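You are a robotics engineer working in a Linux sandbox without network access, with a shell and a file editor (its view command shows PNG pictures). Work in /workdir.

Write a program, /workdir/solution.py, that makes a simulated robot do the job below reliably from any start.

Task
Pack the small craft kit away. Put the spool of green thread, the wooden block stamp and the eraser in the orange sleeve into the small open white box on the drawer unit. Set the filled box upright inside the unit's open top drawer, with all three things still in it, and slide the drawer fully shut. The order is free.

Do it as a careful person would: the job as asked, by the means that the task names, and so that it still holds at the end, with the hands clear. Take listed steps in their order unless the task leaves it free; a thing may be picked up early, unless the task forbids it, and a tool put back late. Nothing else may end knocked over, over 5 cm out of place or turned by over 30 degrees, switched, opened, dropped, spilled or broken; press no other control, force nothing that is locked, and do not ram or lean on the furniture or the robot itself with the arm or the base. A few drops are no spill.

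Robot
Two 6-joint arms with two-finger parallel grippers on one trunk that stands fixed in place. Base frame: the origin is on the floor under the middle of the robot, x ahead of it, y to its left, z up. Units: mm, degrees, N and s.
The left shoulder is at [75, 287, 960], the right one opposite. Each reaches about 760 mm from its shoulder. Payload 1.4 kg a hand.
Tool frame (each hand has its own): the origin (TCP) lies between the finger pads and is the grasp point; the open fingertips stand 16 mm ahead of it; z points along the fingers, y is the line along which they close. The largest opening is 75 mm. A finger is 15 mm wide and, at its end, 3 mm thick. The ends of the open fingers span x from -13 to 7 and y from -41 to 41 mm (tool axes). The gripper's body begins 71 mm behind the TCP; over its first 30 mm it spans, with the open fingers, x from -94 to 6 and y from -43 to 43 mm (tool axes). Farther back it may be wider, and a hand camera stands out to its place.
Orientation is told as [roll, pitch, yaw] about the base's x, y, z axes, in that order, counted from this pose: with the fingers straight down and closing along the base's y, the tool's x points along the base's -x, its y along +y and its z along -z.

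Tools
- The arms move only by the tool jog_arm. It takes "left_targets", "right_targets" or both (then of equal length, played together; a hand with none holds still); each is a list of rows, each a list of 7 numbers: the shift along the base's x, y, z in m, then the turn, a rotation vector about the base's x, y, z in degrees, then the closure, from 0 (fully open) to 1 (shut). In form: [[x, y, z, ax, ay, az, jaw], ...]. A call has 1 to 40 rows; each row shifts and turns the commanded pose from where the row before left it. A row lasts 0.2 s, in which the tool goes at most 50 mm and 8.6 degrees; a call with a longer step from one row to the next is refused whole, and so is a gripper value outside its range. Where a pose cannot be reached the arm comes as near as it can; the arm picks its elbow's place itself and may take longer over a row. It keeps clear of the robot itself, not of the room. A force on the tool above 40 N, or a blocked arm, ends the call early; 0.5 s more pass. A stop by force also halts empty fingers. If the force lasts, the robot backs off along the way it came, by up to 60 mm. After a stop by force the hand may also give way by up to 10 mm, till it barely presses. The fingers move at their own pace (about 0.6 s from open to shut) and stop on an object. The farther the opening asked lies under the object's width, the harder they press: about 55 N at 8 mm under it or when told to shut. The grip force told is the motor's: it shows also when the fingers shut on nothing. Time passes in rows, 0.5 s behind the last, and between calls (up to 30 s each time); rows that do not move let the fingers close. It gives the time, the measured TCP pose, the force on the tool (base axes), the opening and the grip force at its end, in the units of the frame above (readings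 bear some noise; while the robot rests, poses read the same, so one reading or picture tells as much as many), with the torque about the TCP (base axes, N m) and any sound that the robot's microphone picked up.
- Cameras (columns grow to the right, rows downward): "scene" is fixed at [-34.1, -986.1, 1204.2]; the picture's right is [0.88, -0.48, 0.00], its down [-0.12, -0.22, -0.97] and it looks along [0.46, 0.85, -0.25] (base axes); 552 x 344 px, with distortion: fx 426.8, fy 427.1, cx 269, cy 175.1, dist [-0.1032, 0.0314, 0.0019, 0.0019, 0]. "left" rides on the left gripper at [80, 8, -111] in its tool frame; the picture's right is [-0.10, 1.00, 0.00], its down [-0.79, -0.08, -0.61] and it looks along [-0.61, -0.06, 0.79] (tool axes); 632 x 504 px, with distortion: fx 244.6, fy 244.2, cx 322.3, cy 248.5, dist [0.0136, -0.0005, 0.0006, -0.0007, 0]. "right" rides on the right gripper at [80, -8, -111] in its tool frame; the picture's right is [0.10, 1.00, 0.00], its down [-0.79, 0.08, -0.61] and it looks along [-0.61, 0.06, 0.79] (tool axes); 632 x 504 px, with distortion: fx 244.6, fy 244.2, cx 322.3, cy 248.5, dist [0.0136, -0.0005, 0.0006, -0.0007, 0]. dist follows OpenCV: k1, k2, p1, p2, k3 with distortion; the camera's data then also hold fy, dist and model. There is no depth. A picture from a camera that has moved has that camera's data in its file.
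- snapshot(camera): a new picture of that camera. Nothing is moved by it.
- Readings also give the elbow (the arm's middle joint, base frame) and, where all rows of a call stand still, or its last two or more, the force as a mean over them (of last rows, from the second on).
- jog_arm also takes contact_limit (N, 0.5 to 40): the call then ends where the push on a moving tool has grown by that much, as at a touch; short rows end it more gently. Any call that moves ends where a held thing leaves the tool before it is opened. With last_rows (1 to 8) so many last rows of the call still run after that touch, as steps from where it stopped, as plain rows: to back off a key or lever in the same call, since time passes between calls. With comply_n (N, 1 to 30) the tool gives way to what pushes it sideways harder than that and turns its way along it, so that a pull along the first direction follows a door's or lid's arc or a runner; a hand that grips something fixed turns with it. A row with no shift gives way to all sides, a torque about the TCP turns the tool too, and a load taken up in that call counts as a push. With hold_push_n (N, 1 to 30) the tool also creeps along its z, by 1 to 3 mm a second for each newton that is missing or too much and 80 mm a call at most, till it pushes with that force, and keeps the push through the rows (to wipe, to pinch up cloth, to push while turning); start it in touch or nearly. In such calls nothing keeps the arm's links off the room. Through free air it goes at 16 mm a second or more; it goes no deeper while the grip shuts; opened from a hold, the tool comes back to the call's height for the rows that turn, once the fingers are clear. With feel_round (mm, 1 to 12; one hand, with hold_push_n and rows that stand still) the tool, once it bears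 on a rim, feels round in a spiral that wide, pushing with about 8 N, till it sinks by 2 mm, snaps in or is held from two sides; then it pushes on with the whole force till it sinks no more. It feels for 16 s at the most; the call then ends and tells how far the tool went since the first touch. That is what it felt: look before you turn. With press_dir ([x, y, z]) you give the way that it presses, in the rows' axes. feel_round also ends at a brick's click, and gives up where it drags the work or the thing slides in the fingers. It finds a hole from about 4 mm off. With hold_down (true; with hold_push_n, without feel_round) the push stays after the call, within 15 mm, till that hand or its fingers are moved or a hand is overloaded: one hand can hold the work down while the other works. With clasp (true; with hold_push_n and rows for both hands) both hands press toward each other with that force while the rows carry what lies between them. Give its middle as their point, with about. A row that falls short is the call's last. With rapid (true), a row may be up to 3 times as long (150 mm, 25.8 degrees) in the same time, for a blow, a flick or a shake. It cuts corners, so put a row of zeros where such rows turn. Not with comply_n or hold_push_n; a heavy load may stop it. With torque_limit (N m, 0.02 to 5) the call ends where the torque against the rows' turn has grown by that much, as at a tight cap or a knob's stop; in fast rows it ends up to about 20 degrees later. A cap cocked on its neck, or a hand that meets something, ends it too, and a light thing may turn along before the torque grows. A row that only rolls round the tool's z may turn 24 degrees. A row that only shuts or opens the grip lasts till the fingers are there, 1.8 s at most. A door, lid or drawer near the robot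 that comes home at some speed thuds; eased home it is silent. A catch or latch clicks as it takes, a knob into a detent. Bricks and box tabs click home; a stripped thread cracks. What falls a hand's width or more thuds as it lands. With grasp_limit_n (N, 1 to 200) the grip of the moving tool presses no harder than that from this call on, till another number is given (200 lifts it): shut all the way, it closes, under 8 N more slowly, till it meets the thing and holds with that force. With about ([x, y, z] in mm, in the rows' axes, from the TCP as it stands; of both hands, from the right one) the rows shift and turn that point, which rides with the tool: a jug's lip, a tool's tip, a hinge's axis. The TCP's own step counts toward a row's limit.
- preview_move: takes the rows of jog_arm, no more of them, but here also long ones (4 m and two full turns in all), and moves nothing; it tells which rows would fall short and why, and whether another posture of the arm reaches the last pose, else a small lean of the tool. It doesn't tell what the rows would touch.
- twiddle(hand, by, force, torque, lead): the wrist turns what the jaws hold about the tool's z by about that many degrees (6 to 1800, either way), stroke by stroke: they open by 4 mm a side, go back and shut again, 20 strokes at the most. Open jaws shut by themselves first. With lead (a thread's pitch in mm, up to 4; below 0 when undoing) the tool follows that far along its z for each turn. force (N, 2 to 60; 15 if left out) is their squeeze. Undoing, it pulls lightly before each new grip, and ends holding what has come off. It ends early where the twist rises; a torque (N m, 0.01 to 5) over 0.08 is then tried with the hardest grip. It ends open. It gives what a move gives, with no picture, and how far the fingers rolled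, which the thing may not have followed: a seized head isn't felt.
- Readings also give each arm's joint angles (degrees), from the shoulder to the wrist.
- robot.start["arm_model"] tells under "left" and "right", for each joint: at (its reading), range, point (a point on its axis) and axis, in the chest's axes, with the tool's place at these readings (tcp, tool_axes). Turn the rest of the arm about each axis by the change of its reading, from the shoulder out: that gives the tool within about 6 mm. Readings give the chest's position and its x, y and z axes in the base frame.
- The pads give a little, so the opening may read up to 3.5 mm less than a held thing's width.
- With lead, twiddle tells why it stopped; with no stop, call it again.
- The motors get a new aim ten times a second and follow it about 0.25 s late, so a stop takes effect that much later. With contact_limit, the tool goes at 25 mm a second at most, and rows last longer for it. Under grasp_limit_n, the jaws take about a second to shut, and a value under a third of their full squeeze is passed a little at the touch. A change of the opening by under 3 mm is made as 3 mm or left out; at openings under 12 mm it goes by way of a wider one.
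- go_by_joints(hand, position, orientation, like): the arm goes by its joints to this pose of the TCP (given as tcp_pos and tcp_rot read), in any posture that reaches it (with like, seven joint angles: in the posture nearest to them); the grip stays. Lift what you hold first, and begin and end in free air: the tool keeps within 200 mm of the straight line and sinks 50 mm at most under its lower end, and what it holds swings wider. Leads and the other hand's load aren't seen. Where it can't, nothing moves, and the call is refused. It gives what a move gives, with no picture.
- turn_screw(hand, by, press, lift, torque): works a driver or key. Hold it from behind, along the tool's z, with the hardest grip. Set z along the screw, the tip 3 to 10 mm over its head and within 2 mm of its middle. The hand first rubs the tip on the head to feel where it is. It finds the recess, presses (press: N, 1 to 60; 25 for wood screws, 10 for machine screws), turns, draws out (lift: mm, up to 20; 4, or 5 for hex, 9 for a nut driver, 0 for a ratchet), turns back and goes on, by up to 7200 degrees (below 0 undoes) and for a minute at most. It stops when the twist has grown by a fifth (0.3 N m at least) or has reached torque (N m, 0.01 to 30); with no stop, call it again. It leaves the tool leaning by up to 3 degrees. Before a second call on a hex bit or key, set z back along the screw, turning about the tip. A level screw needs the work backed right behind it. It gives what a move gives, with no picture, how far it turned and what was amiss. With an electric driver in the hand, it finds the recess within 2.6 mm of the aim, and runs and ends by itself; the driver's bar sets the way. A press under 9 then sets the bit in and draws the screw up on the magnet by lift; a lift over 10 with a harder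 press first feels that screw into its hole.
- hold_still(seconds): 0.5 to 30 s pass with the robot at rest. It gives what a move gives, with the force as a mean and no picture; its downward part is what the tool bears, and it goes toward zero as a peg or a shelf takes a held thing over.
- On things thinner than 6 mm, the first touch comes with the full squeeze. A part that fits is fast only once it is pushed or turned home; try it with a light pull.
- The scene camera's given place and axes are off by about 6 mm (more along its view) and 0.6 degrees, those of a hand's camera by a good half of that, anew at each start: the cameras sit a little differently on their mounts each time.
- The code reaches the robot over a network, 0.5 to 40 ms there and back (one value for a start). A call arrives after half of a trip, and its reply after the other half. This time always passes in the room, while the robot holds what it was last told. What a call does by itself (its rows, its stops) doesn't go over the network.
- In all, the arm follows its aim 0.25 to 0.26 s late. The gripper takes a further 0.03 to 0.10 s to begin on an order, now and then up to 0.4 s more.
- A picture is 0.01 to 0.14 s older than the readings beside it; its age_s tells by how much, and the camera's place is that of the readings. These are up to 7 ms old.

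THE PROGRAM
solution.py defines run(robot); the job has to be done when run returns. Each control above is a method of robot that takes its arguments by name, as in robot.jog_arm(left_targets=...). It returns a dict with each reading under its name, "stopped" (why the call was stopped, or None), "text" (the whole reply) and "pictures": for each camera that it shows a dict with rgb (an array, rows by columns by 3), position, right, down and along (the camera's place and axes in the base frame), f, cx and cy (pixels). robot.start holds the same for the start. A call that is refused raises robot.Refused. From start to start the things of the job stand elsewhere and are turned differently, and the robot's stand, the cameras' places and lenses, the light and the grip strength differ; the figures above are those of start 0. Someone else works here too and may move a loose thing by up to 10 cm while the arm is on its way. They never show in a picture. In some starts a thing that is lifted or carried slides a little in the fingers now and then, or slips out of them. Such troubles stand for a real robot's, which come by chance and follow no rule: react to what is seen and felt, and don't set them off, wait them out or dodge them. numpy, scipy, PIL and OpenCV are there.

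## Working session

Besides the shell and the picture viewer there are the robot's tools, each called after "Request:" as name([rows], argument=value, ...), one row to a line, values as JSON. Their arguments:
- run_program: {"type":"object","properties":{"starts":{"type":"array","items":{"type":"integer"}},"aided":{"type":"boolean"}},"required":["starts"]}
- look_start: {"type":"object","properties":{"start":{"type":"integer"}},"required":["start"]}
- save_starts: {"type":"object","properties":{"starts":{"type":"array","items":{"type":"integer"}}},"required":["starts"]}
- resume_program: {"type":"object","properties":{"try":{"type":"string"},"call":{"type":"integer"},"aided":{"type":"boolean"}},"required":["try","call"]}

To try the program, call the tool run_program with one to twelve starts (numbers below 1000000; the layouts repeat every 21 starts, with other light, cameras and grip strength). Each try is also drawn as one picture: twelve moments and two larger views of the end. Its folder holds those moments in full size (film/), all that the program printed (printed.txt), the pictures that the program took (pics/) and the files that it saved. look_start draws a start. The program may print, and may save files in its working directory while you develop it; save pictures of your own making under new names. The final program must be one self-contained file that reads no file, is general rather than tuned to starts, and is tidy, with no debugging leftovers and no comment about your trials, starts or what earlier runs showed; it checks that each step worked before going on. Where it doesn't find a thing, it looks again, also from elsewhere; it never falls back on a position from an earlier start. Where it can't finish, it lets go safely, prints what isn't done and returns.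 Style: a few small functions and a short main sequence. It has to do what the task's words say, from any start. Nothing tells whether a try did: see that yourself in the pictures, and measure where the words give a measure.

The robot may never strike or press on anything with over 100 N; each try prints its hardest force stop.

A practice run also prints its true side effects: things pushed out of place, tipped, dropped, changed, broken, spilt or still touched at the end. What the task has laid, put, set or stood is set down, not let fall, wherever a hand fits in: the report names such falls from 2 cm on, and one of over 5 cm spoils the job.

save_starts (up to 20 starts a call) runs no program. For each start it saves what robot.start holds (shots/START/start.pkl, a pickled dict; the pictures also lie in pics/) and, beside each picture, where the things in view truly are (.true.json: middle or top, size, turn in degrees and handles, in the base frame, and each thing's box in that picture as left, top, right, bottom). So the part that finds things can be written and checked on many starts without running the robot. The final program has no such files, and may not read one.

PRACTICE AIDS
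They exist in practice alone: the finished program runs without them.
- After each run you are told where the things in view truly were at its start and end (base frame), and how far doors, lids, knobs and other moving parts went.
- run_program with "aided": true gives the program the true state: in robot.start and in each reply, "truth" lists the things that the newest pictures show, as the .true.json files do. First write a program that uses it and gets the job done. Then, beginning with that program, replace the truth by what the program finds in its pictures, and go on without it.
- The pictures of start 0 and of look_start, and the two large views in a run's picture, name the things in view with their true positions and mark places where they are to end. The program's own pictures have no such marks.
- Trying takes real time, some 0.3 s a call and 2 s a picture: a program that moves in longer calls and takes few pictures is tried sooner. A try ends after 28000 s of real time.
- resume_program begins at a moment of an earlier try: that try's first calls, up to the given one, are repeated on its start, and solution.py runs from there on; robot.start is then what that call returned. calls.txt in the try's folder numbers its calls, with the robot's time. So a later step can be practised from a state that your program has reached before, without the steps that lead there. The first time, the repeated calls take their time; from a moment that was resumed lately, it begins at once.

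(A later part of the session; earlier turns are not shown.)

Request:
run_program(starts=[117,112,105,113,119,121,122,106], aided=true)

```text
start 117: the program ran to its end; ended at 680 s after 423 calls; force stops 0; side effects: none; picture: runs/014_start117/film.png
truly, at the start (base frame, mm): thread spool middle [766.0, -74.0, 801.0], turned -90.0 degrees; storage box middle [785.0, 52.0, 802.0], turned -41.0 degrees; wood block stamp middle [606.0, -146.0, 793.0], turned -30.0 degrees; eraser middle [631.0, 60.0, 786.0], turned -119.0 degrees; top craft drawer unit drawer middle [458.0, -30.0, 680.0], slid to 240.0 (shut 0.0, open 335.0); punch plunger middle [459.0, -380.0, 800.0], slid to -0.0 (shut 0.0, open 16.0); punch lever middle [491.0, -380.0, 808.0], turned to -9.0 degrees (shut -9.0, open 2.0); circle punch middle [491.0, -380.0, 784.0], turned -90.0 degrees
truly, at the end (base frame, mm): thread spool middle [716.0, -98.0, 667.0], turned -138.0 degrees; storage box middle [699.0, -63.0, 671.0], turned -90.0 degrees; wood block stamp middle [687.0, -42.0, 666.0], turned -91.0 degrees; eraser middle [688.0, -56.0, 686.0], turned 90.0 degrees; top craft drawer unit drawer middle [698.0, -30.0, 680.0], slid to -0.0 (shut 0.0, open 335.0); punch plunger middle [459.0, -380.0, 800.0], slid to -0.0 (shut 0.0, open 16.0); punch lever middle [491.0, -380.0, 808.0], turned to -9.0 degrees (shut -9.0, open 2.0); circle punch middle [491.0, -380.0, 784.0], turned -90.0 degrees; orange card strip middle [475.0, -590.0, 760.0], its own corners [[407.0, -619.0, 760.0], [547.0, -606.0, 760.0], [543.0, -562.0, 760.0], [403.0, -574.0, 760.0]], 100% lying open
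truly, parts that move: top craft drawer unit drawer slides from 0 (shut) to 335 (open) mm: 240 at the start, -0 to 240 on the way, -0 at the end; punch plunger slides from 0 (shut) to 16 (open) mm: -0 at the start, -0 to -0 on the way, -0 at the end; punch lever turns from -9 (shut) to 2 (open) degrees: -9 at the start, -9 to -9 on the way, -9 at the end; stapler arm turns from 0 (shut) to 9 (open) degrees: -0 at the start, -0 to -0 on the way, -0 at the end; press roller turns from 0 (shut) to 360 (open) degrees: 0 at the start, 0 to 0 on the way, 0 at the end; press crank turns from 0 (shut) to 360 (open) degrees: 0 at the start, 0 to 0 on the way, 0 at the end; second craft drawer unit drawer slides from 0 (shut) to 335 (open) mm: 0 at the start, 0 to 0 on the way, 0 at the end
The kit is packed away.

start 112: the program ran to its end; ended at 454 s after 299 calls; force stops 0; side effects: none; picture: runs/014_start112/film.png
truly, at the start (base frame, mm): thread spool middle [734.0, -218.0, 801.0], turned -173.0 degrees; storage box middle [707.0, -48.0, 802.0], turned -6.0 degrees; wood block stamp middle [734.0, -148.0, 793.0], turned 160.0 degrees; eraser middle [683.0, 158.0, 786.0], turned -176.0 degrees; top craft drawer unit drawer inside top [591.0, -30.0, 649.0], turned -90.0 degrees; top craft drawer unit drawer middle [508.0, -30.0, 680.0], slid to 240.0 (shut 0.0, open 335.0); punch plunger middle [509.0, -380.0, 800.0], slid to -0.0 (shut 0.0, open 16.0); punch lever middle [541.0, -380.0, 808.0], turned to -9.0 degrees (shut -9.0, open 2.0); orange card strip middle [525.0, -590.0, 760.0], its own corners [[457.0, -619.0, 760.0], [597.0, -606.0, 760.0], [593.0, -562.0, 760.0], [453.0, -574.0, 760.0]], 100% lying open; circle punch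 middle [541.0, -380.0, 784.0], turned -90.0 degrees; brown kraft card middle [535.0, -715.0, 760.0], its own corners [[458.0, -764.0, 760.0], [606.0, -771.0, 760.0], [612.0, -667.0, 760.0], [464.0, -659.0, 760.0]], 100% lying open
truly, at the end (base frame, mm): thread spool middle [747.0, -58.0, 674.0], turned -177.0 degrees; storage box middle [761.0, -17.0, 671.0], turned 60.0 degrees; wood block stamp middle [758.0, -9.0, 666.0], turned -104.0 degrees; eraser middle [759.0, -6.0, 686.0], turned -126.0 degrees; top craft drawer unit drawer middle [748.0, -30.0, 680.0], slid to -0.0 (shut 0.0, open 335.0); punch plunger middle [509.0, -380.0, 800.0], slid to -0.0 (shut 0.0, open 16.0); punch lever middle [541.0, -380.0, 808.0], turned to -9.0 degrees (shut -9.0, open 2.0); circle punch middle [541.0, -380.0, 784.0], turned -90.0 degrees
truly, parts that move: top craft drawer unit drawer slides from 0 (shut) to 335 (open) mm: 240 at the start, -0 to 240 on the way, -0 at the end; punch plunger slides from 0 (shut) to 16 (open) mm: -0 at the start, -0 to -0 on the way, -0 at the end; punch lever turns from -9 (shut) to 2 (open) degrees: -9 at the start, -9 to -9 on the way, -9 at the end; second craft drawer unit drawer slides from 0 (shut) to 335 (open) mm: 0 at the start, 0 to 0 on the way, 0 at the end; press crank turns from 0 (shut) to 360 (open) degrees: 0 at the start, 0 to 0 on the way, 0 at the end; press roller turns from 0 (shut) to 360 (open) degrees: 0 at the start, 0 to 0 on the way, 0 at the end; stapler arm turns from 0 (shut) to 9 (open) degrees: -0 at the start, -0 to -0 on the way, -0 at the end; third craft drawer unit drawer slides from 0 (shut) to 335 (open) mm: 0 at the start, 0 to 0 on the way, 0 at the end
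The kit is packed away.

start 105: the program ran to its end; ended at 356 s after 227 calls; force stops 0; side effects: none; picture: runs/014_start105/film.png
truly, at the start (base frame, mm): thread spool middle [699.0, -114.0, 801.0], turned -1.0 degrees; storage box middle [733.0, -1.0, 802.0], turned -165.0 degrees; wood block stamp middle [562.0, -57.0, 793.0], turned -13.0 degrees; eraser middle [708.0, 125.0, 786.0], turned -43.0 degrees; top craft drawer unit drawer inside top [491.0, -30.0, 649.0], turned -90.0 degrees; top craft drawer unit drawer middle [408.0, -30.0, 680.0], slid to 240.0 (shut 0.0, open 335.0); punch plunger middle [409.0, -380.0, 800.0], slid to -0.0 (shut 0.0, open 16.0); punch lever middle [441.0, -380.0, 808.0], turned to -9.0 degrees (shut -9.0, open 2.0); circle punch middle [441.0, -380.0, 784.0], turned -90.0 degrees; orange card strip middle [425.0, -590.0, 760.0], its own corners [[357.0, -619.0, 760.0], [497.0, -606.0, 760.0], [493.0, -561.0, 760.0], [353.0, -574.0, 760.0]], 100% lying open; press crank middle [599.0, -535.0, 863.0], turned to 0.0 degrees (shut 0.0, open 360.0); brown kraft card middle [435.0, -715.0, 760.0], its own corners [[358.0, -764.0, 760.0], [506.0, -771.0, 760.0], [512.0, -666.0, 760.0], [364.0, -659.0, 760.0]], 100% lying open
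truly, at the end (base frame, mm): thread spool middle [687.0, -94.0, 674.0], turned -56.0 degrees; storage box middle [658.0, -72.0, 671.0], turned 134.0 degrees; wood block stamp middle [646.0, -62.0, 666.0], turned -45.0 degrees; eraser middle [643.0, -63.0, 686.0], turned -56.0 degrees; top craft drawer unit drawer middle [648.0, -30.0, 680.0], slid to -0.0 (shut 0.0, open 335.0); punch plunger middle [409.0, -380.0, 800.0], slid to -0.0 (shut 0.0, open 16.0); punch lever middle [441.0, -380.0, 808.0], turned to -9.0 degrees (shut -9.0, open 2.0); circle punch middle [441.0, -380.0, 784.0], turned -90.0 degrees; orange card strip middle [425.0, -590.0, 760.0], its own corners [[357.0, -619.0, 760.0], [497.0, -606.0, 760.0], [493.0, -561.0, 760.0], [353.0, -574.0, 760.0]], 100% lying open; press crank middle [599.0, -535.0, 863.0], turned to 0.0 degrees (shut 0.0, open 360.0)
truly, parts that move: top craft drawer unit drawer slides from 0 (shut) to 335 (open) mm: 240 at the start, -0 to 240 on the way, -0 at the end; punch plunger slides from 0 (shut) to 16 (open) mm: -0 at the start, -0 to -0 on the way, -0 at the end; punch lever turns from -9 (shut) to 2 (open) degrees: -9 at the start, -9 to -9 on the way, -9 at the end; press crank turns from 0 (shut) to 360 (open) degrees: 0 at the start, 0 to 0 on the way, 0 at the end; second craft drawer unit drawer slides from 0 (shut) to 335 (open) mm: 0 at the start, 0 to 0 on the way, 0 at the end; third craft drawer unit drawer slides from 0 (shut) to 335 (open) mm: 0 at the start, 0 to 0 on the way, 0 at the end; press roller turns from 0 (shut) to 360 (open) degrees: 0 at the start, 0 to 0 on the way, 0 at the end; stapler arm turns from 0 (shut) to 9 (open) degrees: -0 at the start, -0 to -0 on the way, -0 at the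 end
The kit is packed away.

start 113: the program ran to its end; ended at 243 s after 153 calls; force stops 0; side effects: none; picture: runs/014_start113/film.png
truly, at the start (base frame, mm): thread spool middle [731.0, -181.0, 801.0], turned 126.0 degrees; storage box middle [637.0, -27.0, 802.0], turned -163.0 degrees; wood block stamp middle [500.0, -44.0, 793.0], turned 89.0 degrees; eraser middle [552.0, 132.0, 786.0], turned -132.0 degrees; top craft drawer unit drawer inside top [441.0, -30.0, 649.0], turned -90.0 degrees; top craft drawer unit drawer middle [358.0, -30.0, 680.0], slid to 240.0 (shut 0.0, open 335.0); punch plunger middle [359.0, -380.0, 800.0], slid to -0.0 (shut 0.0, open 16.0); punch lever middle [391.0, -380.0, 808.0], turned to -9.0 degrees (shut -9.0, open 2.0); circle punch middle [391.0, -380.0, 784.0], turned -90.0 degrees
truly, at the end (base frame, mm): storage box middle [611.0, 16.0, 671.0], turned -135.0 degrees; eraser middle [595.0, 5.0, 686.0], turned -131.0 degrees; top craft drawer unit drawer middle [598.0, -30.0, 680.0], slid to -0.0 (shut 0.0, open 335.0); punch plunger middle [359.0, -380.0, 800.0], slid to -0.0 (shut 0.0, open 16.0); punch lever middle [391.0, -380.0, 808.0], turned to -9.0 degrees (shut -9.0, open 2.0); circle punch middle [391.0, -380.0, 784.0], turned -90.0 degrees; press crank middle [549.0, -535.0, 863.0], turned to 0.0 degrees (shut 0.0, open 360.0); orange card strip middle [375.0, -590.0, 760.0], its own corners [[307.0, -619.0, 760.0], [447.0, -606.0, 760.0], [443.0, -562.0, 760.0], [303.0, -574.0, 760.0]], 100% lying open
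truly, parts that move: top craft drawer unit drawer slides from 0 (shut) to 335 (open) mm: 240 at the start, -0 to 240 on the way, -0 at the end; punch plunger slides from 0 (shut) to 16 (open) mm: -0 at the start, -0 to -0 on the way, -0 at the end; punch lever turns from -9 (shut) to 2 (open) degrees: -9 at the start, -9 to -9 on the way, -9 at the end; stapler arm turns from 0 (shut) to 9 (open) degrees: -0 at the start, -0 to -0 on the way, -0 at the end; press roller turns from 0 (shut) to 360 (open) degrees: 0 at the start, 0 to 0 on the way, 0 at the end; press crank turns from 0 (shut) to 360 (open) degrees: 0 at the start, 0 to 0 on the way, 0 at the end; second craft drawer unit drawer slides from 0 (shut) to 335 (open) mm: 0 at the start, 0 to 0 on the way, 0 at the end; third craft drawer unit drawer slides from 0 (shut) to 335 (open) mm: 0 at the start, 0 to 0 on the way, 0 at the end
The kit is packed away.

start 119: the program ran to its end; ended at 483 s after 285 calls; force stops 0; side effects: none; picture: runs/014_start119/film.png
truly, at the start (base frame, mm): thread spool middle [683.0, 355.0, 801.0], turned -54.0 degrees; storage box middle [520.0, 324.0, 802.0], turned -20.0 degrees; wood block stamp middle [548.0, 165.0, 793.0], turned 85.0 degrees; eraser middle [475.0, 478.0, 786.0], turned -69.0 degrees; top craft drawer unit drawer inside top [404.0, 220.0, 649.0], turned -45.0 degrees; top craft drawer unit drawer middle [345.0, 161.0, 680.0], slid to 240.0 (shut 0.0, open 335.0); punch plunger middle [593.0, -86.0, 800.0], slid to -0.0 (shut 0.0, open 16.0); punch lever middle [616.0, -63.0, 808.0], turned to -9.0 degrees (shut -9.0, open 2.0); circle punch middle [616.0, -63.0, 784.0], turned -45.0 degrees; orange card strip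 middle [753.0, -223.0, 760.0], its own corners [[725.0, -291.0, 760.0], [815.0, -184.0, 760.0], [781.0, -155.0, 760.0], [691.0, -262.0, 760.0]], 100% lying open
truly, at the end (base frame, mm): top craft drawer unit drawer middle [515.0, 331.0, 680.0], slid to -0.0 (shut 0.0, open 335.0); punch plunger middle [593.0, -86.0, 800.0], slid to -0.0 (shut 0.0, open 16.0); punch lever middle [616.0, -63.0, 808.0], turned to -9.0 degrees (shut -9.0, open 2.0); circle punch middle [616.0, -63.0, 784.0], turned -45.0 degrees; orange card strip middle [753.0, -223.0, 760.0], its own corners [[725.0, -291.0, 760.0], [815.0, -184.0, 760.0], [781.0, -155.0, 760.0], [691.0, -262.0, 760.0]], 100% lying open; second craft drawer unit drawer middle [515.0, 331.0, 557.0], slid to 0.0 (shut 0.0, open 335.0)
truly, parts that move: top craft drawer unit drawer slides from 0 (shut) to 335 (open) mm: 240 at the start, -0 to 240 on the way, -0 at the end; punch plunger slides from 0 (shut) to 16 (open) mm: -0 at the start, -0 to -0 on the way, -0 at the end; punch lever turns from -9 (shut) to 2 (open) degrees: -9 at the start, -9 to -9 on the way, -9 at the end; second craft drawer unit drawer slides from 0 (shut) to 335 (open) mm: 0 at the start, 0 to 0 on the way, 0 at the end; third craft drawer unit drawer slides from 0 (shut) to 335 (open) mm: 0 at the start, 0 to 0 on the way, 0 at the end; press crank turns from 0 (shut) to 360 (open) degrees: 0 at the start, 0 to 0 on the way, 0 at the end; press roller turns from 0 (shut) to 360 (open) degrees: 0 at the start, 0 to 0 on the way, 0 at the end; stapler arm turns from 0 (shut) to 9 (open) degrees: -0 at the start, -0 to -0 on the way, -0 at the end
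Starting afresh: the spool lies elsewhere now
Stopped: too many attempts
Not done: the drawer is not shut

start 121: the program ran to its end; ended at 476 s after 291 calls; force stops 0; side effects: none; picture: runs/014_start121/film.png
truly, at the start (base frame, mm): thread spool middle [733.0, -36.0, 801.0], turned -72.0 degrees; storage box middle [588.0, 46.0, 802.0], turned -91.0 degrees; wood block stamp middle [626.0, -112.0, 793.0], turned -70.0 degrees; eraser middle [684.0, 82.0, 786.0], turned -100.0 degrees; top craft drawer unit drawer inside top [491.0, 20.0, 649.0], turned -90.0 degrees; top craft drawer unit drawer middle [408.0, 20.0, 680.0], slid to 240.0 (shut 0.0, open 335.0); punch plunger middle [409.0, -330.0, 800.0], slid to -0.0 (shut 0.0, open 16.0); punch lever middle [441.0, -330.0, 808.0], turned to -9.0 degrees (shut -9.0, open 2.0); circle punch middle [441.0, -330.0, 784.0], turned -90.0 degrees
truly, at the end (base frame, mm): top craft drawer unit drawer middle [648.0, 20.0, 680.0], slid to -0.0 (shut 0.0, open 335.0); punch plunger middle [409.0, -330.0, 800.0], slid to -0.0 (shut 0.0, open 16.0); punch lever middle [441.0, -330.0, 808.0], turned to -9.0 degrees (shut -9.0, open 2.0); circle punch middle [441.0, -330.0, 784.0], turned -90.0 degrees; orange card strip middle [425.0, -540.0, 760.0], its own corners [[357.0, -569.0, 760.0], [497.0, -556.0, 760.0], [493.0, -511.0, 760.0], [353.0, -524.0, 760.0]], 100% lying open; press crank middle [599.0, -485.0, 863.0], turned to 0.0 degrees (shut 0.0, open 360.0)
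truly, parts that move: top craft drawer unit drawer slides from 0 (shut) to 335 (open) mm: 240 at the start, 0 to 240 on the way, -0 at the end; punch plunger slides from 0 (shut) to 16 (open) mm: -0 at the start, -0 to -0 on the way, -0 at the end; punch lever turns from -9 (shut) to 2 (open) degrees: -9 at the start, -9 to -9 on the way, -9 at the end; press crank turns from 0 (shut) to 360 (open) degrees: 0 at the start, 0 to 0 on the way, 0 at the end; stapler arm turns from 0 (shut) to 9 (open) degrees: -0 at the start, -0 to -0 on the way, -0 at the end; press roller turns from 0 (shut) to 360 (open) degrees: 0 at the start, 0 to 0 on the way, 0 at the end; third craft drawer unit drawer slides from 0 (shut) to 335 (open) mm: 0 at the start, 0 to 0 on the way, 0 at the end; second craft drawer unit drawer slides from 0 (shut) to 335 (open) mm: 0 at the start, 0 to 0 on the way, 0 at the end
The kit is packed away.

start 122: the program ran to its end; ended at 369 s after 224 calls; force stops 0; side effects: none; picture: runs/014_start122/film.png
truly, at the start (base frame, mm): thread spool middle [724.0, -106.0, 801.0], turned 164.0 degrees; storage box middle [546.0, 56.0, 802.0], turned 149.0 degrees; wood block stamp middle [575.0, -199.0, 793.0], turned 86.0 degrees; eraser middle [664.0, 43.0, 786.0], turned 70.0 degrees; top craft drawer unit drawer inside top [441.0, -30.0, 649.0], turned -90.0 degrees; top craft drawer unit drawer middle [358.0, -30.0, 680.0], slid to 240.0 (shut 0.0, open 335.0); punch plunger middle [359.0, -380.0, 800.0], slid to -0.0 (shut 0.0, open 16.0); punch lever middle [391.0, -380.0, 808.0], turned to -9.0 degrees (shut -9.0, open 2.0); circle punch middle [391.0, -380.0, 784.0], turned -90.0 degrees
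truly, at the end (base frame, mm): thread spool middle [336.0, 7.0, 674.0], turned -93.0 degrees; storage box middle [375.0, 12.0, 671.0], turned -135.0 degrees; wood block stamp middle [384.0, 27.0, 666.0], turned -58.0 degrees; eraser middle [380.0, 29.0, 686.0], turned -86.0 degrees; top craft drawer unit drawer inside top [441.0, -30.0, 649.0], turned -90.0 degrees; top craft drawer unit drawer middle [358.0, -30.0, 680.0], slid to 240.0 (shut 0.0, open 335.0); punch lever middle [391.0, -380.0, 808.0], turned to -9.0 degrees (shut -9.0, open 2.0); punch plunger middle [359.0, -380.0, 800.0], slid to -0.0 (shut 0.0, open 16.0); circle punch middle [391.0, -380.0, 784.0], turned -90.0 degrees
truly, parts that move: top craft drawer unit drawer slides from 0 (shut) to 335 (open) mm: 240 at the start, 240 to 240 on the way, 240 at the end; punch plunger slides from 0 (shut) to 16 (open) mm: -0 at the start, -0 to -0 on the way, -0 at the end; punch lever turns from -9 (shut) to 2 (open) degrees: -9 at the start, -9 to -9 on the way, -9 at the end; press crank turns from 0 (shut) to 360 (open) degrees: 0 at the start, 0 to 0 on the way, 0 at the end; press roller turns from 0 (shut) to 360 (open) degrees: 0 at the start, 0 to 0 on the way, 0 at the end; stapler arm turns from 0 (shut) to 9 (open) degrees: -0 at the start, -0 to -0 on the way, -0 at the end
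Starting afresh: something is in the left hand's way
solution.py:772: RuntimeWarning: invalid value encountered in scalar divide
  return edges, colour, seen.sum() / facing.sum()
Starting afresh: the fingers missed the eraser
Starting afresh: the fingers missed the eraser
Starting afresh: the fingers missed the eraser
Starting afresh: the fingers missed the eraser
Starting afresh: the fingers missed the eraser
Starting afresh: no way to push the drawer
Starting afresh: no way to push the drawer
Starting afresh: no way to push the drawer
Starting afresh: no way to push the drawer
Starting afresh: no way to push the drawer
Stopped: too many attempts
Not done: the drawer is not shut

start 106: the program ran to its end; ended at 445 s after 290 calls; force stops 0; side effects: none; picture: runs/014_start106/film.png
truly, at the start (base frame, mm): thread spool middle [684.0, -128.0, 801.0], turned 43.0 degrees; storage box middle [708.0, 14.0, 802.0], turned -7.0 degrees; wood block stamp middle [612.0, -110.0, 793.0], turned 28.0 degrees; eraser middle [696.0, 168.0, 786.0], turned 136.0 degrees; top craft drawer unit drawer inside top [541.0, 20.0, 649.0], turned -90.0 degrees; top craft drawer unit drawer middle [458.0, 20.0, 680.0], slid to 240.0 (shut 0.0, open 335.0); punch plunger middle [459.0, -330.0, 800.0], slid to -0.0 (shut 0.0, open 16.0); punch lever middle [491.0, -330.0, 808.0], turned to -9.0 degrees (shut -9.0, open 2.0); orange card strip middle [475.0, -540.0, 760.0], its own corners [[407.0, -569.0, 760.0], [547.0, -556.0, 760.0], [543.0, -511.0, 760.0], [403.0, -524.0, 760.0]], 100% lying open; circle punch middle [491.0, -330.0, 784.0], turned -90.0 degrees; brown kraft card middle [485.0, -665.0, 760.0], its own corners [[408.0, -714.0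, 760.0], [556.0, -721.0, 760.0], [562.0, -616.0, 760.0], [414.0, -609.0, 760.0]], 100% lying open; press crank middle [649.0, -485.0, 863.0], turned to 0.0 degrees (shut 0.0, open 360.0)
truly, at the end (base frame, mm): top craft drawer unit drawer middle [698.0, 20.0, 680.0], slid to -0.0 (shut 0.0, open 335.0); punch plunger middle [459.0, -330.0, 800.0], slid to -0.0 (shut 0.0, open 16.0); punch lever middle [491.0, -330.0, 808.0], turned to -9.0 degrees (shut -9.0, open 2.0); circle punch middle [491.0, -330.0, 784.0], turned -90.0 degrees; orange card strip middle [475.0, -540.0, 760.0], its own corners [[407.0, -569.0, 760.0], [547.0, -556.0, 760.0], [543.0, -511.0, 760.0], [403.0, -524.0, 760.0]], 100% lying open
truly, parts that move: top craft drawer unit drawer slides from 0 (shut) to 335 (open) mm: 240 at the start, -0 to 240 on the way, -0 at the end; punch plunger slides from 0 (shut) to 16 (open) mm: -0 at the start, -0 to -0 on the way, -0 at the end; punch lever turns from -9 (shut) to 2 (open) degrees: -9 at the start, -9 to -9 on the way, -9 at the end; press crank turns from 0 (shut) to 360 (open) degrees: 0 at the start, 0 to 0 on the way, 0 at the end; second craft drawer unit drawer slides from 0 (shut) to 335 (open) mm: 0 at the start, 0 to 0 on the way, 0 at the end; third craft drawer unit drawer slides from 0 (shut) to 335 (open) mm: 0 at the start, 0 to 0 on the way, 0 at the end; press roller turns from 0 (shut) to 360 (open) degrees: 0 at the start, 0 to 0 on the way, 0 at the end; stapler arm turns from 0 (shut) to 9 (open) degrees: -0 at the start, -0 to -0 on the way, -0 at the end
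Starting afresh: something is in the left hand's way
In putting back: something is in the left hand's way
The kit is packed away.
```

```bash
cd /workdir; python sm.py 14
```

```text
014_start105 
  1|sta>rer r t25 w32 g0 c10 
  6|box>rer r t60 w3 g-9 c14 
  11|sta>box r t30 w32 g0 c7 
  16|spo>box r t45 w28 g-2 c9 
  21|era>box l t55 w22 g-2 c10 
  28|box>wer l t35 w3 g-0 c16 !#217 heard: click <40|The kit is packed away.> [ 356| 492] 
014_start106 
  1|box>rer l t55 w3 g-2 c28 
  6|era>box l t55 w22 g-2 c10 L9:erae(-0,2,12 y-1) <10|Starting afresh: something is in the left hand's way> <11|In putting back: something is in the left hand's way> 
  12|spo>box r t60 w28 g-1 c7 
  18|sta>rer l t65 w32 g-6 c10 L22:stae(10,2,-0 y2) 
  23|era>rer l t60 w22 g-1 c10 
  28|sta>box l t40 w32 g-0 c3 
  33|era>box l t55 w22 g-1 c7 
  39|box>wer l t55 w3 g-4 c16 !#279 heard: click <48|The kit is packed away.> [ 445| 597] 
014_start112 
  1|box>rer r t60 w3 g-2 c28 
  6|sta>rer r t60 w32 g-4 c10 L10:stae(11,2,2 y-2) 
  11|era>rer l t40 w22 g-0 c10 
  17|sta>box r t60 w32 g-2 c2 
  22|spo>rer r t55 w28 g-1 c26 
  27|era>box l t60 w22 g-2 c9 
  32|box>rer r t60 w3 g-3 c10 
  37|spo>box r t50 w28 g-1 c3 
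  43|box>wer r t60 w3 g-5 c8 !#288 heard: click <52|The kit is packed away.> [ 454| 623] 
014_start113 
  1|sta>box r t40 w32 g-1 c6 
  6|spo>box r t55 w28 g-1 c8 
  11|era>box r t50 w22 g-1 c10 
  17|box>wer r t45 w3 g-1 c14 !#142 heard: click <29|The kit is packed away.> [ 243| 367] 
014_start117 
  1|DRAG box 
  4|DRAG spool 
  8|box>rer l t55 w3 g-3 c22 
  13|sta>rer r t50 w32 g-1 c10 
  18|DRAG spool L19:box? L20:box? 
  21|DRAG box 
  24|era>rer r t50 w22 g-4 c10 
  29|spo>rer r t50 w28 g-1 c10 
  34|sta>box l t50 w32 g-1 c5 
  39|box>rer l t60 w3 g-9 c14 
  44|era>rer r t65 w22 g-6 c10 L46:spo? L47:spo? L48:spo? L49:spo? 
  50|spo>box r t45 w28 g-2 c5 
  55|era>box r t50 w22 g-1 c9 
  61|box>wer l t55 w3 g-1 c15 L68:stae(-7,-1,12 y-0) !#413 heard: click <70|The kit is packed away.> [ 680| 882] 
014_start119 
  1|era>box l t25 w22 g0 c9 
  6|sta>box l t25 w32 g0 c9 
  11|spo>box l t45 w28 g-0 c8 <12|Starting afresh: the spool lies elsewhere now> 
  12|box>rer l t25 w3 g0 c27 
  17|DRAG spool 
  20|spo>box l t45 w28 g-1 c9 
  26|box>wer l t40 w3 g-1 c18 L32:erae(-26,-5,-1 y-6) L33:erae(-24,-0,-1 y-5) !#192 heard: click <47|Stopped: too many attempts> <47|Not done: the drawer is not shut> [ 482| 572] 
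014_start121 L1:corr[-3.1, 12.3, 2.1] 
  1|DRAG spool 
  5|sta>rer r t30 w54 g-4 c10 
  10|spo>box r t50 w28 g-1 c9 
  15|box>rer l t35 w3 g-0 c27 
  20|sta>box r t40 w32 g-2 c6 
  25|box>rer l t40 w3 g-3 c27 
  30|era>rer l t50 w62 g-6 c10 
  35|era>box r t45 w22 g-0 c10 
  41|box>wer r t35 w3 g-2 c15 !#280 heard: click <53|The kit is packed away.> [ 476| 613] 
014_start122 L1:erae(-5,-19,0 y1) 
  1|era>rer l t45 w62 g-12 c10 <2|Starting afresh: something is in the left hand's way> 
  2|era>rer l t45 w62 g-12 c10 <4|Starting afresh: the fingers missed the eraser> 
  4|era>rer l t45 w62 g-11 c10 <6|Starting afresh: the fingers missed the eraser> 
  6|era>rer l t45 w62 g-10 c10 <8|Starting afresh: the fingers missed the eraser> 
  8|era>rer l t45 w62 g-10 c10 <10|Starting afresh: the fingers missed the eraser> 
  10|era>rer l t45 w62 g-10 c10 <12|Starting afresh: the fingers missed the eraser> 
  12|sta>box r t40 w32 g-6 c6 L16:era? L17:era? L18:era? L19:era? L20:era? L21:era? 
  22|box>rer r t25 w3 g0 c27 
  27|spo>box r t55 w28 g-1 c5 
  32|era>box l t60 w22 g-3 c7 
  38|box>wer r t25 w3 g-1 c10 <44|Starting afresh: no way to push the drawer> <44|Starting afresh: no way to push the drawer> <44|Starting afresh: no way to push the drawer> <44|Starting afresh: no way to push the drawer> <44|Starting afresh: no way to push the drawer> <44|Stopped: too many attempts> <44|Not done: the drawer is not shut> [ 369| 508] 
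```

```bash
cd /workdir && ls && wc -l parts/*.py core.py solution.py && cat build.py ed.py
```

```text
build.py
core.py
debug.py
dev.py
devfit.py
dv.py
ed.py
exp1.py
kin.py
lg.sh
lib0.py
m.py
parts
pics
rp.py
runs
shots
sim_plan.py
sm.py
solution.py
start0
tools_mont.py
tools_sum.py
viz
   219 parts/p1_shapes.py
   189 parts/p2_vision.py
   259 parts/p3_arm.py
   226 parts/p4_kit.py
   255 parts/p5_plan.py
   272 parts/p6_task.py
  1420 core.py
  1504 solution.py
  4344 total
import glob,sys
core=''.join(open(f).read() for f in sorted(glob.glob('/workdir/parts/p*.py')))
open('/workdir/core.py','w').write(core)
if len(sys.argv)>1:
    open('/workdir/solution.py','w').write(core+''.join('\n'+open(f).read() for f in sys.argv[1:] if f!='final'))
def sub(f,a,b,n=1):
    f='/workdir/parts/'+{1:'p1_shapes',2:'p2_vision',3:'p3_arm',4:'p4_kit',5:'p5_plan',6:'p6_task'}[f]+'.py'
    s=open(f).read(); assert a in s,(f,a); open(f,'w').write(s.replace(a,b,n))
```

```bash
cd /workdir && cat parts/p1*.py parts/p2*.py
```

```text
"""Pack the craft kit: fill the box, set it in the drawer and shut the drawer.

Lengths are in mm, angles in degrees, poses are 4 x 4 matrices. Unless said otherwise they
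are in the frame of the drawer unit: origin in the middle of the top's front edge, x into
the unit, z up. The arm's readings are too rough to grasp by, so each picture of a hand's
camera is matched with the edges of the unit and of the things, which tells where the hand is.
"""
from collections import namedtuple

import cv2
import numpy as np
from scipy.ndimage import map_coordinates
from scipy.optimize import least_squares
from scipy.spatial.transform import Rotation

RNG = np.random.default_rng(0)
UP = (0, 0, 1)
GREEN, ORANGE, WOOD, BLUISH, PALE = range(5)
TOP_HEIGHT = 780                     # of the unit's top above the floor of the room
DRAWER_FLOOR, BOX_FLOOR, BOX_RIM = -131, 3, 45


class Trouble(Exception):
    """A step did not work."""


# ---------------------------------------------------------------- poses and shapes

def rigid(turn, shift):
    """Poses from rotation matrices and shifts, which are broadcast against each other."""
    turn, shift = np.asarray(turn, float), np.asarray(shift, float)
    out = np.zeros(np.broadcast_shapes(turn.shape[:-2], shift.shape[:-1]) + (4, 4))
    out[..., :3, :3], out[..., :3, 3], out[..., 3, 3] = turn, shift, 1
    return out


def turned(vector):
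    vector = np.asarray(vector, float)
    turn = Rotation.from_rotvec(vector.reshape(-1, 3), degrees=True)
    return turn.as_matrix().reshape(vector.shape + (3,))


def level(x=0, y=0, z=0, yaw=0):
    x, y, z, yaw = np.broadcast_arrays(x, y, z, yaw)
    return rigid(turned(yaw[..., None] * np.array(UP)), np.stack([x, y, z], -1))


def nudged(pose, step):
    """The pose shifted by step[:3] and turned about its own origin by step[3:]."""
    step = np.asarray(step, float)
    return rigid(turned(step[..., 3:]) @ pose[..., :3, :3], pose[..., :3, 3] + step[..., :3])


def squared(pose):
    """The pose without its lean: the axis that is nearest to upright is made so."""
    up = np.argmax(abs(pose[2, :3]))
    lean = np.cross(pose[:3, up] * np.sign(pose[2, up]), UP)
    return nudged(pose, np.r_[0, 0, 0, np.degrees(lean) / np.sinc(np.arcsin(np.linalg.norm(lean)) / np.pi)])


def inverse(pose):
    back = np.swapaxes(pose[..., :3, :3], -1, -2)
    return rigid(back, -(back @ pose[..., :3, 3:])[..., 0])


def moved(pose, points):
    return points @ np.swapaxes(pose[..., :3, :3], -1, -2) + pose[..., None, :3, 3]


def bearing(way):
    return np.degrees(np.arctan2(way[..., 1], way[..., 0]))


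def wrapped(angle):
    return (angle + 180) % 360 - 180


def step_between(a, b):
    turn = Rotation.from_matrix(b[:3, :3] @ a[:3, :3].T).as_rotvec(degrees=True)
    return np.r_[b[:3, 3] - a[:3, 3], turn]


def grid(*axes):
    return [a.ravel() for a in np.meshgrid(*axes, indexing="ij")]


def rounded(length, width, radius=0, centre=0):
    """The corners of a rectangle's outline, anticlockwise."""
    corners = []
    for k, (sx, sy) in enumerate([(1, 1), (-1, 1), (-1, -1), (1, -1)]):
        for a in np.radians(90 * k + np.array([11, 34, 56, 79] if radius else [0])):
            corners.append([centre + sx * (length / 2 - radius) + radius * np.cos(a),
                            sy * (width / 2 - radius) + radius * np.sin(a)])
    return np.array(corners)


class Shape:
    """A rigid body's edges, coloured spots and solid blocks, in its own frame."""

    def __init__(self, step, *blocks):
        self.step, self.blocks = step, np.array(blocks, float).reshape(-1, 2, 3)
        self.edges = np.zeros((0, 13))      # point, direction, two face normals, smooth
        self.spots = np.zeros((0, 7))       # point, normal, colour

    def along(self, a, b):
        count = max(1, round(np.linalg.norm(np.subtract(b, a)) / self.step))
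        return np.linspace(a, b, 2 * count + 1)[1::2]

    def line(self, a, b, face=UP, other=None, smooth=False):
        way = np.subtract(b, a) / np.linalg.norm(np.subtract(b, a))
        other = face if other is None else other
        self.edges = np.r_[self.edges, [[*p, *way, *face, *other, smooth] for p in self.along(a, b)]]

    def paint(self, points, face, colour):
        self.spots = np.r_[self.spots, [[*p, *face, colour] for p in points]]

    def prism(self, outline, low, high, colour, ends=(1, 1)):
        """Upright walls round an outline; ends tells whether the lower and upper face are bare."""
        sides = np.roll(outline, -1, 0) - outline
        faces = np.cross(np.c_[sides, 0 * sides[:, 0]], UP) / np.hypot(*sides.T)[:, None]
        for k, (a, b) in enumerate(zip(outline, outline + sides)):
            self.line([*a, low], [*b, low], faces[k], (0, 0, -ends[0]))
            self.line([*a, high], [*b, high], faces[k], (0, 0, ends[1]))
            self.line([*a, low], [*a, high], faces[k], faces[k - 1], faces[k] @ faces[k - 1] > .7)
            for z in self.along([low], [high])[::2, 0]:
                self.paint(self.along([*a, z], [*b, z])[::2], faces[k], colour)

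    def lid(self, outline, z, colour, up=1):
        points = [[*(outline.mean(0) * (1 - k) + c * k), z] for k in (.4, .8)
                  for c in (outline + np.roll(outline, 1, 0)) / 2]
        self.paint(points + [[*(outline.mean(0) * .2 + c * .8), z] for c in outline[::2]], (0, 0, up), colour)


def make_unit():
    unit = Shape(12, [(0, -200, -780), (420, 200, 0)])
    for s in (1, -1):
        unit.line((0, 200.5 * s, 0), (420, 200.5 * s, 0), UP, (0, s, 0))
        unit.line((0, 181.5 * s, 0), (420, 181.5 * s, 0))
        unit.line((0, 200 * s, 0), (0, 200 * s, -120), (-1, 0, 0), (0, s, 0))
    unit.line((-.5, -200, 0), (-.5, 200, 0), UP, (-1, 0, 0))
    unit.line((420, -200, 0), (420, 200, 0))
    unit.line((0, -182, -19), (0, 182, -19), (-1, 0, 0))
    return unit


def make_drawer():
    """The drawer as it stands when shut: front, handle, walls and floor."""
    drawer = Shape(12, [(0, -180, -140), (19, 180, -22)], [(-45, -70, -90), (0, 70, -72)],
                   [(0, 160, -140), (380, 166, -50)], [(0, -166, -140), (380, -160, -50)],
                   [(0, -166, -140), (380, 166, DRAWER_FLOOR)])
    for s in (1, -1):
        drawer.line((19, 161.5 * s, -50), (330, 161.5 * s, -50))
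        drawer.line((19, 161 * s, -130), (330, 161 * s, -130), (0, -s, 0))
        drawer.line((0, 178 * s, -22), (0, 178 * s, -130), (-1, 0, 0), (0, s, 0))
    for x in (0, 15.5):
        drawer.line((x, -178, -22), (x, 178, -22))
    drawer.line((19, -160, -130), (19, 160, -130), (1, 0, 0))
    return drawer


def make_box():
    box = Shape(7, [(62, -50, -22.5), (65, 50, 22.5)], [(-65, -50, -22.5), (-62, 50, 22.5)],
                [(-65, 47, -22.5), (65, 50, 22.5)], [(-65, -50, -22.5), (65, -47, 22.5)],
                [(-65, -50, -22.5), (65, 50, -19.5)])
    box.prism(rounded(128, 98.5, 10), -22.5, 22.5, BLUISH)
    outside = box.edges
    box.prism(rounded(124, 94, 8)[::-1], -19.5, 22.5, BLUISH)
    box.edges = outside
    box.lid(rounded(124, 94, 30), -19.5, BLUISH)
    return box


def make_eraser():
    eraser = Shape(4, [(-31, -11, -6), (31, 11, 6)])
    for outline, colour in (rounded(38, 22.4, 0, -11.5), ORANGE), (rounded(23, 22, 0, 19), PALE):
        eraser.prism(outline, -6, 5.7, colour)
        eraser.lid(outline, 5.7, colour)
        eraser.lid(outline, -6, colour, -1)
    eraser.spots = eraser.spots[abs(eraser.spots[:, 3]) < .5]
    eraser.edges = eraser.edges[(abs(eraser.edges[:, 0] - 7.5) > .1) | (eraser.edges[:, 6] > -.5)]
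    return eraser


def make_stamp():
    stamp = Shape(4, [(-27, -16, -13.5), (27, 16, 13.5)])
    stamp.prism(rounded(53.5, 31.5), -11, 13.5, WOOD)
    stamp.lid(rounded(54, 32), 13.5, WOOD)
    return stamp


def make_spool():
    spool = Shape(4, [(-14, -14, -21.5), (14, 14, 21.5)])
    spool.prism(rounded(26, 26, 13), -14, 14, GREEN, (0, 0))
    spool.edges = spool.edges[spool.edges[:, 5] != 0]
    for s in (1, -1):
        spool.prism(rounded(28, 28, 14), 19.8 * s - 1.4, 19.8 * s + 1.4, WOOD, (s < 0, s > 0))
    spool.spots = spool.spots[spool.spots[:, 6] == GREEN]
    for s in (1, -1):
        spool.lid(rounded(28, 28, 14)[::3], 21.5 * s, WOOD, s)
    return spool


class Body:
    """A shape and where it is believed to be. A loose one has a colour and ways to rest."""

    def __init__(self, name, shape, pose=None, colour=None, rests=()):
        self.name, self.shape, self.pose, self.colour = name, shape, pose, colour
        self.size = np.ptp(shape.blocks.reshape(-1, 3), axis=0) if len(shape.blocks) else None
        self.rests = [rigid(turned(r), (0, 0, abs(turned(r)[2]) @ self.size / 2)) for r in rests]
        self.doubt = 8                      # how far the pose may be off
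        self.inside = None                  # an item's pose in the box's frame, once it is in there
        self.seen = False                   # whether the last picture showed it there

    def height(self, pose=None):
        return abs((self.pose if pose is None else pose)[..., 2, :3]) @ self.size

    def bottom(self):
        return self.pose[2, 3] - self.height() / 2


# ---------------------------------------------------------------- seeing

TONES = np.float32([[1 / 3, 1 / 3, 1 / 3], [.5, 0, -.5], [-.25, .5, -.25]]).T     # light, warm, green


def ramp(value, low, high):
    return np.clip((value - low) / (high - low), 0, 1)


def hidden(points, eye, blocks):
    """Whether blocks stand between points (poses, n, 3) and the eye (poses, 3)."""
    points = np.ascontiguousarray(np.moveaxis(points, -1, 0), np.float32)
    way = 1 / (np.float32(eye.T[..., None]) - points + np.float32(1.3e-3))
    out = np.zeros(way.shape[1:], bool)
    for low, high in np.float32(blocks[..., None, None]):
        a, b = (low + 1 - points) * way, (high - 1 - points) * way
        enter, leave = np.minimum(a, b).max(0), np.maximum(a, b).min(0)
        out |= (enter < leave) & (leave > 0) & (enter < 1)
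    return out


class Picture:
    """A picture's thin edges by direction and its colour classes, to match shapes with."""

    def __init__(self, data):
        self.data = data
        self.told = rigid(np.array([data["right"], data["down"], data["along"]]).T, data["position"])
        rgb = cv2.GaussianBlur(np.asarray(data["rgb"], np.float32), (0, 0), .7)
        self.tones = np.log(rgb + 10) @ TONES
        self.free = np.ones(rgb.shape[:2], bool)
        self.find_edges(1.7 * np.log(rgb + 100) @ TONES)
        self.balance(np.zeros((0, 3)))

    def find_edges(self, tones):
        dx, dy = (cv2.Sobel(tones, -1, k, 1 - k, scale=1 / 8) for k in (1, 0))
        ky, kx = np.mgrid[-6:7, -6:7]
        ways = [(np.float32(np.cos(a)), np.float32(np.sin(a))) for a in np.arange(12) * np.pi / 12]
        slopes = []
        for c, s in ways:
            kernel = np.exp(-2 * (kx * c + ky * s) ** 2 - .1 * (ky * c - kx * s) ** 2)
            slope = cv2.filter2D(dx * c + dy * s, -1, kernel / kernel.sum())
            slopes.append(np.sqrt(np.einsum("ijk,ijk->ij", slope, slope)))
        self.slopes = np.array(slopes)
        floor, best = 2.2 * np.median(self.slopes[:, ::4, ::4]) + .001, self.slopes.max(0)
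        y, x = np.indices(best.shape, np.float32)
        edges = []
        for (c, s), slope in zip(ways, slopes):
            a, b, far_a, far_b = (cv2.remap(slope, x + t * c, y + t * s, 1) for t in (1, -1, 2.5, -2.5))
            edges.append((slope >= np.maximum(a, b)) & (slope > .9 * best)
                         & (slope > 1.25 * np.minimum(far_a, far_b) + floor))
        self.to_edge = np.array([cv2.distanceTransform(np.uint8(~e), cv2.DIST_L2, 5) for e in edges])

    def balance(self, white):
        """Classify the colours, taking the points white (camera frame) to be neutral."""
        x, y, seen = self.cells(white)
        sample = self.tones[y[seen], x[seen]] if seen.sum() > 40 else self.tones[self.tones[..., 0] > 4.4]
        neutral = np.median(sample, 0) if len(sample) else np.array([5, 0, 0])
        light, warm, green = np.moveaxis(self.tones - np.float32(neutral), -1, 0)
        self.colours = np.array([
            ramp(green - warm / 4, .035, .065) * ramp(warm, -.12, -.06),
            ramp(warm - 4 * green, .22, .3),
            ramp(warm - green, .025, .055) * ramp(warm - 4 * green, .29, .22),
            ramp(warm - green, -.006, -.02) * ramp(green, .05, .03) * ramp(light, -1.7, -1.4),
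            ramp(abs(warm), .15, .08) * ramp(light, -1.6, -1.2)])

    def pixels(self, points):
        data = self.data
        k1, k2, p1, p2 = data["dist"][:4]
        depth = np.maximum(points[..., 2], 1)
        x, y = points[..., 0] / depth, points[..., 1] / depth
        r2 = np.minimum(x * x + y * y, 4)
        gain = 1 + k1 * r2 + k2 * r2 * r2 + 2 * p1 * y + 2 * p2 * x
        return data["f"] * (x * gain + p2 * r2) + data["cx"], data["fy"] * (y * gain + p1 * r2) + data["cy"]

    def rays(self, colour):
        """The lines of sight to the pixels of a colour, in the camera's frame."""
        y, x = np.nonzero((self.colours[colour] > .6) & self.free)
        keep = RNG.permutation(len(x))[:20000]
        data = self.data
        flat = np.c_[(x[keep] - data["cx"]) / data["f"], (y[keep] - data["cy"]) / data["fy"]]
        return np.c_[flat / (1 + data["dist"][0] * (flat ** 2).sum(1))[:, None], np.ones(len(flat))]

    def cover(self, mask, points):
        corners = np.transpose(self.pixels(points[points[:, 2] > 10])).clip(-2000, 2000)
        if len(corners):
            cv2.fillConvexPoly(mask, cv2.convexHull(np.int32(corners + .5)), 1)

    def cells(self, points):
        rows, columns = self.free.shape
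        x, y = self.pixels(points)
        seen = (points[..., 2] > 15) & (x > 2) & (x < columns - 3) & (y > 2) & (y < rows - 3)
        x, y = (np.where(seen, v + .5, 0).astype(int) for v in (x, y))
        return x, y, seen & self.free[y, x]

    def view(self, marks, poses, eye, screens):
        """Where a shape's edges or spots lie in the picture at these poses, and whether they show."""
        relative = inverse(eye) @ poses
        points = moved(relative, marks[:, :3])
        x, y, seen = self.cells(points)
        own_eye = inverse(relative)[:, :3, 3]
        faces, least = [marks[:, 6:9], marks[:, 9:12]], 0
        if marks.shape[1] == 7:
            faces, least = [marks[:, 3:6]], .15 * np.linalg.norm(own_eye, axis=1)[:, None]
        facing = sum(own_eye @ f.T > (marks[:, :3] * f).sum(1) + least for f in faces)
        facing = (facing == 1) | ((facing == 2) & (marks[:, -1] == 0))
        seen &= facing
        for blocks, pose in screens:
            frame = np.eye(4)[None] if pose is None else inverse(pose) @ poses
            seen &= ~hidden(moved(frame, marks[:, :3]), moved(frame, own_eye[:, None])[:, 0], blocks)
        return points, x, y, seen, facing

    @staticmethod
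    def normals(edges, points, turn):
        way = edges[:, 3:6] @ np.swapaxes(turn, -1, -2)
        flat = way[..., :2] * points[..., 2:] - points[..., :2] * way[..., 2:]
        angle = np.arctan2(flat[..., 0], -flat[..., 1])
        return angle, np.rint(angle * 12 / np.pi).astype(int) % 12

    def edge_match(self, edges, poses, eye, screens, reach):
        points, x, y, seen, facing = self.view(edges, poses, eye, screens)
        _, way = self.normals(edges, points, (inverse(eye) @ poses)[:, :3, :3])
        return np.exp(-.5 * (self.to_edge[way, y, x] / reach) ** 2) * seen, seen, facing

    def colour_match(self, spots, poses, eye, screens):
        _, x, y, seen, facing = self.view(spots, poses, eye, screens)
        return self.colours[spots[:, 6].astype(int), y, x] * seen, seen, facing

    def score(self, shape, poses, eye, screens, reach):
        match, seen, _ = self.edge_match(shape.edges, poses, eye, screens, reach)
        colour, shown, _ = self.colour_match(shape.spots, poses, eye, screens)
        return (match - .3 * seen).sum(1) + (colour - .5 * shown) @ np.where(shape.spots[:, 6] == BLUISH, .3, 1)

    def pairs(self, edges, pose, eye, screens, reach):
        """Edge points that have an edge of the picture near them, with that edge's line."""
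        points, _, _, seen, _ = self.view(edges, pose[None], eye, screens)
        edges, points = edges[seen[0]], points[seen]
        angle, way = self.normals(edges, points, (inverse(eye) @ pose)[:3, :3])
        (x, y), c, s = self.pixels(points), np.cos(angle), np.sin(angle)
        steps = np.arange(-reach, reach + .01, .25)[:, None]
        where = [way + 0 * steps, y + steps * s, x + steps * c]
        on_edge = map_coordinates(self.to_edge, where, order=1, cval=9) < 1.2
        slope = map_coordinates(self.slopes, where, order=1) * on_edge * np.exp(-(steps / 6) ** 2)
        weight = slope ** 2 * (abs(steps - steps[slope.argmax(0), 0]) <= 1)
        offset = (weight * steps).sum(0) / (weight.sum(0) + 1e-12)
        return np.c_[edges[:, :3], c, s, x * c + y * s + offset][slope.max(0, initial=0) > 0]


def climb(score, pose, doubt, reaches, count=250):
    """The best scoring pose near this one, by drawing ever nearer round the best of each round."""
    mean, spread = np.zeros(6), np.eye(6)
    for reach in reaches:
        steps = RNG.multivariate_normal(mean, spread, count)
        value = score(nudged(pose, steps * doubt), reach) - (steps ** 2 * (np.array(doubt) > 0)).sum(1)
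        best = steps[np.argsort(-value)[:count // 12]]
        mean, spread = best.mean(0), 1.6 * np.cov(best.T) + 4e-4 * np.eye(6)
    return nudged(pose, mean * doubt)


def screens_of(body, bodies):
    """What may hide parts of a body: its own blocks, if it is hollow, and the other bodies."""
    own = [(body.shape.blocks, None)] if len(body.shape.blocks) > 1 else []
    return own + [(b.shape.blocks, b.pose) for b in bodies if b is not body]


def refine(picture, mount, bodies, poses, priors, doubts):
    """Fit the poses of the tool and of the bodies together to the edges, each held by its prior."""
    doubts = np.array(doubts, float)
    free = doubts > 0
    steps = np.array([step_between(prior, pose) for prior, pose in zip(priors, poses)]) / np.where(free, doubts, 1)

    def posed(values):
        steps[free] = values
        return nudged(np.array(priors), steps * doubts)

    def misfit(values):
        tool, *places = posed(values)
        out = [values]
        for place, pair in zip(inverse(tool @ mount) @ places, pairs):
            x, y = picture.pixels(moved(place, pair[:, :3]))
            out.append(np.arctan(x * pair[:, 3] + y * pair[:, 4] - pair[:, 5]) * .6)
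        return np.concatenate(out)

    screens = [screens_of(body, bodies) for body in bodies]
    for reach in (3, 2, 2):
        pairs = [picture.pairs(body.shape.edges, pose, poses[0] @ mount, screen, reach)
                 for body, pose, screen in zip(bodies, poses[1:], screens)]
        poses = posed(least_squares(misfit, steps[free], max_nfev=8).x)
    return poses
```

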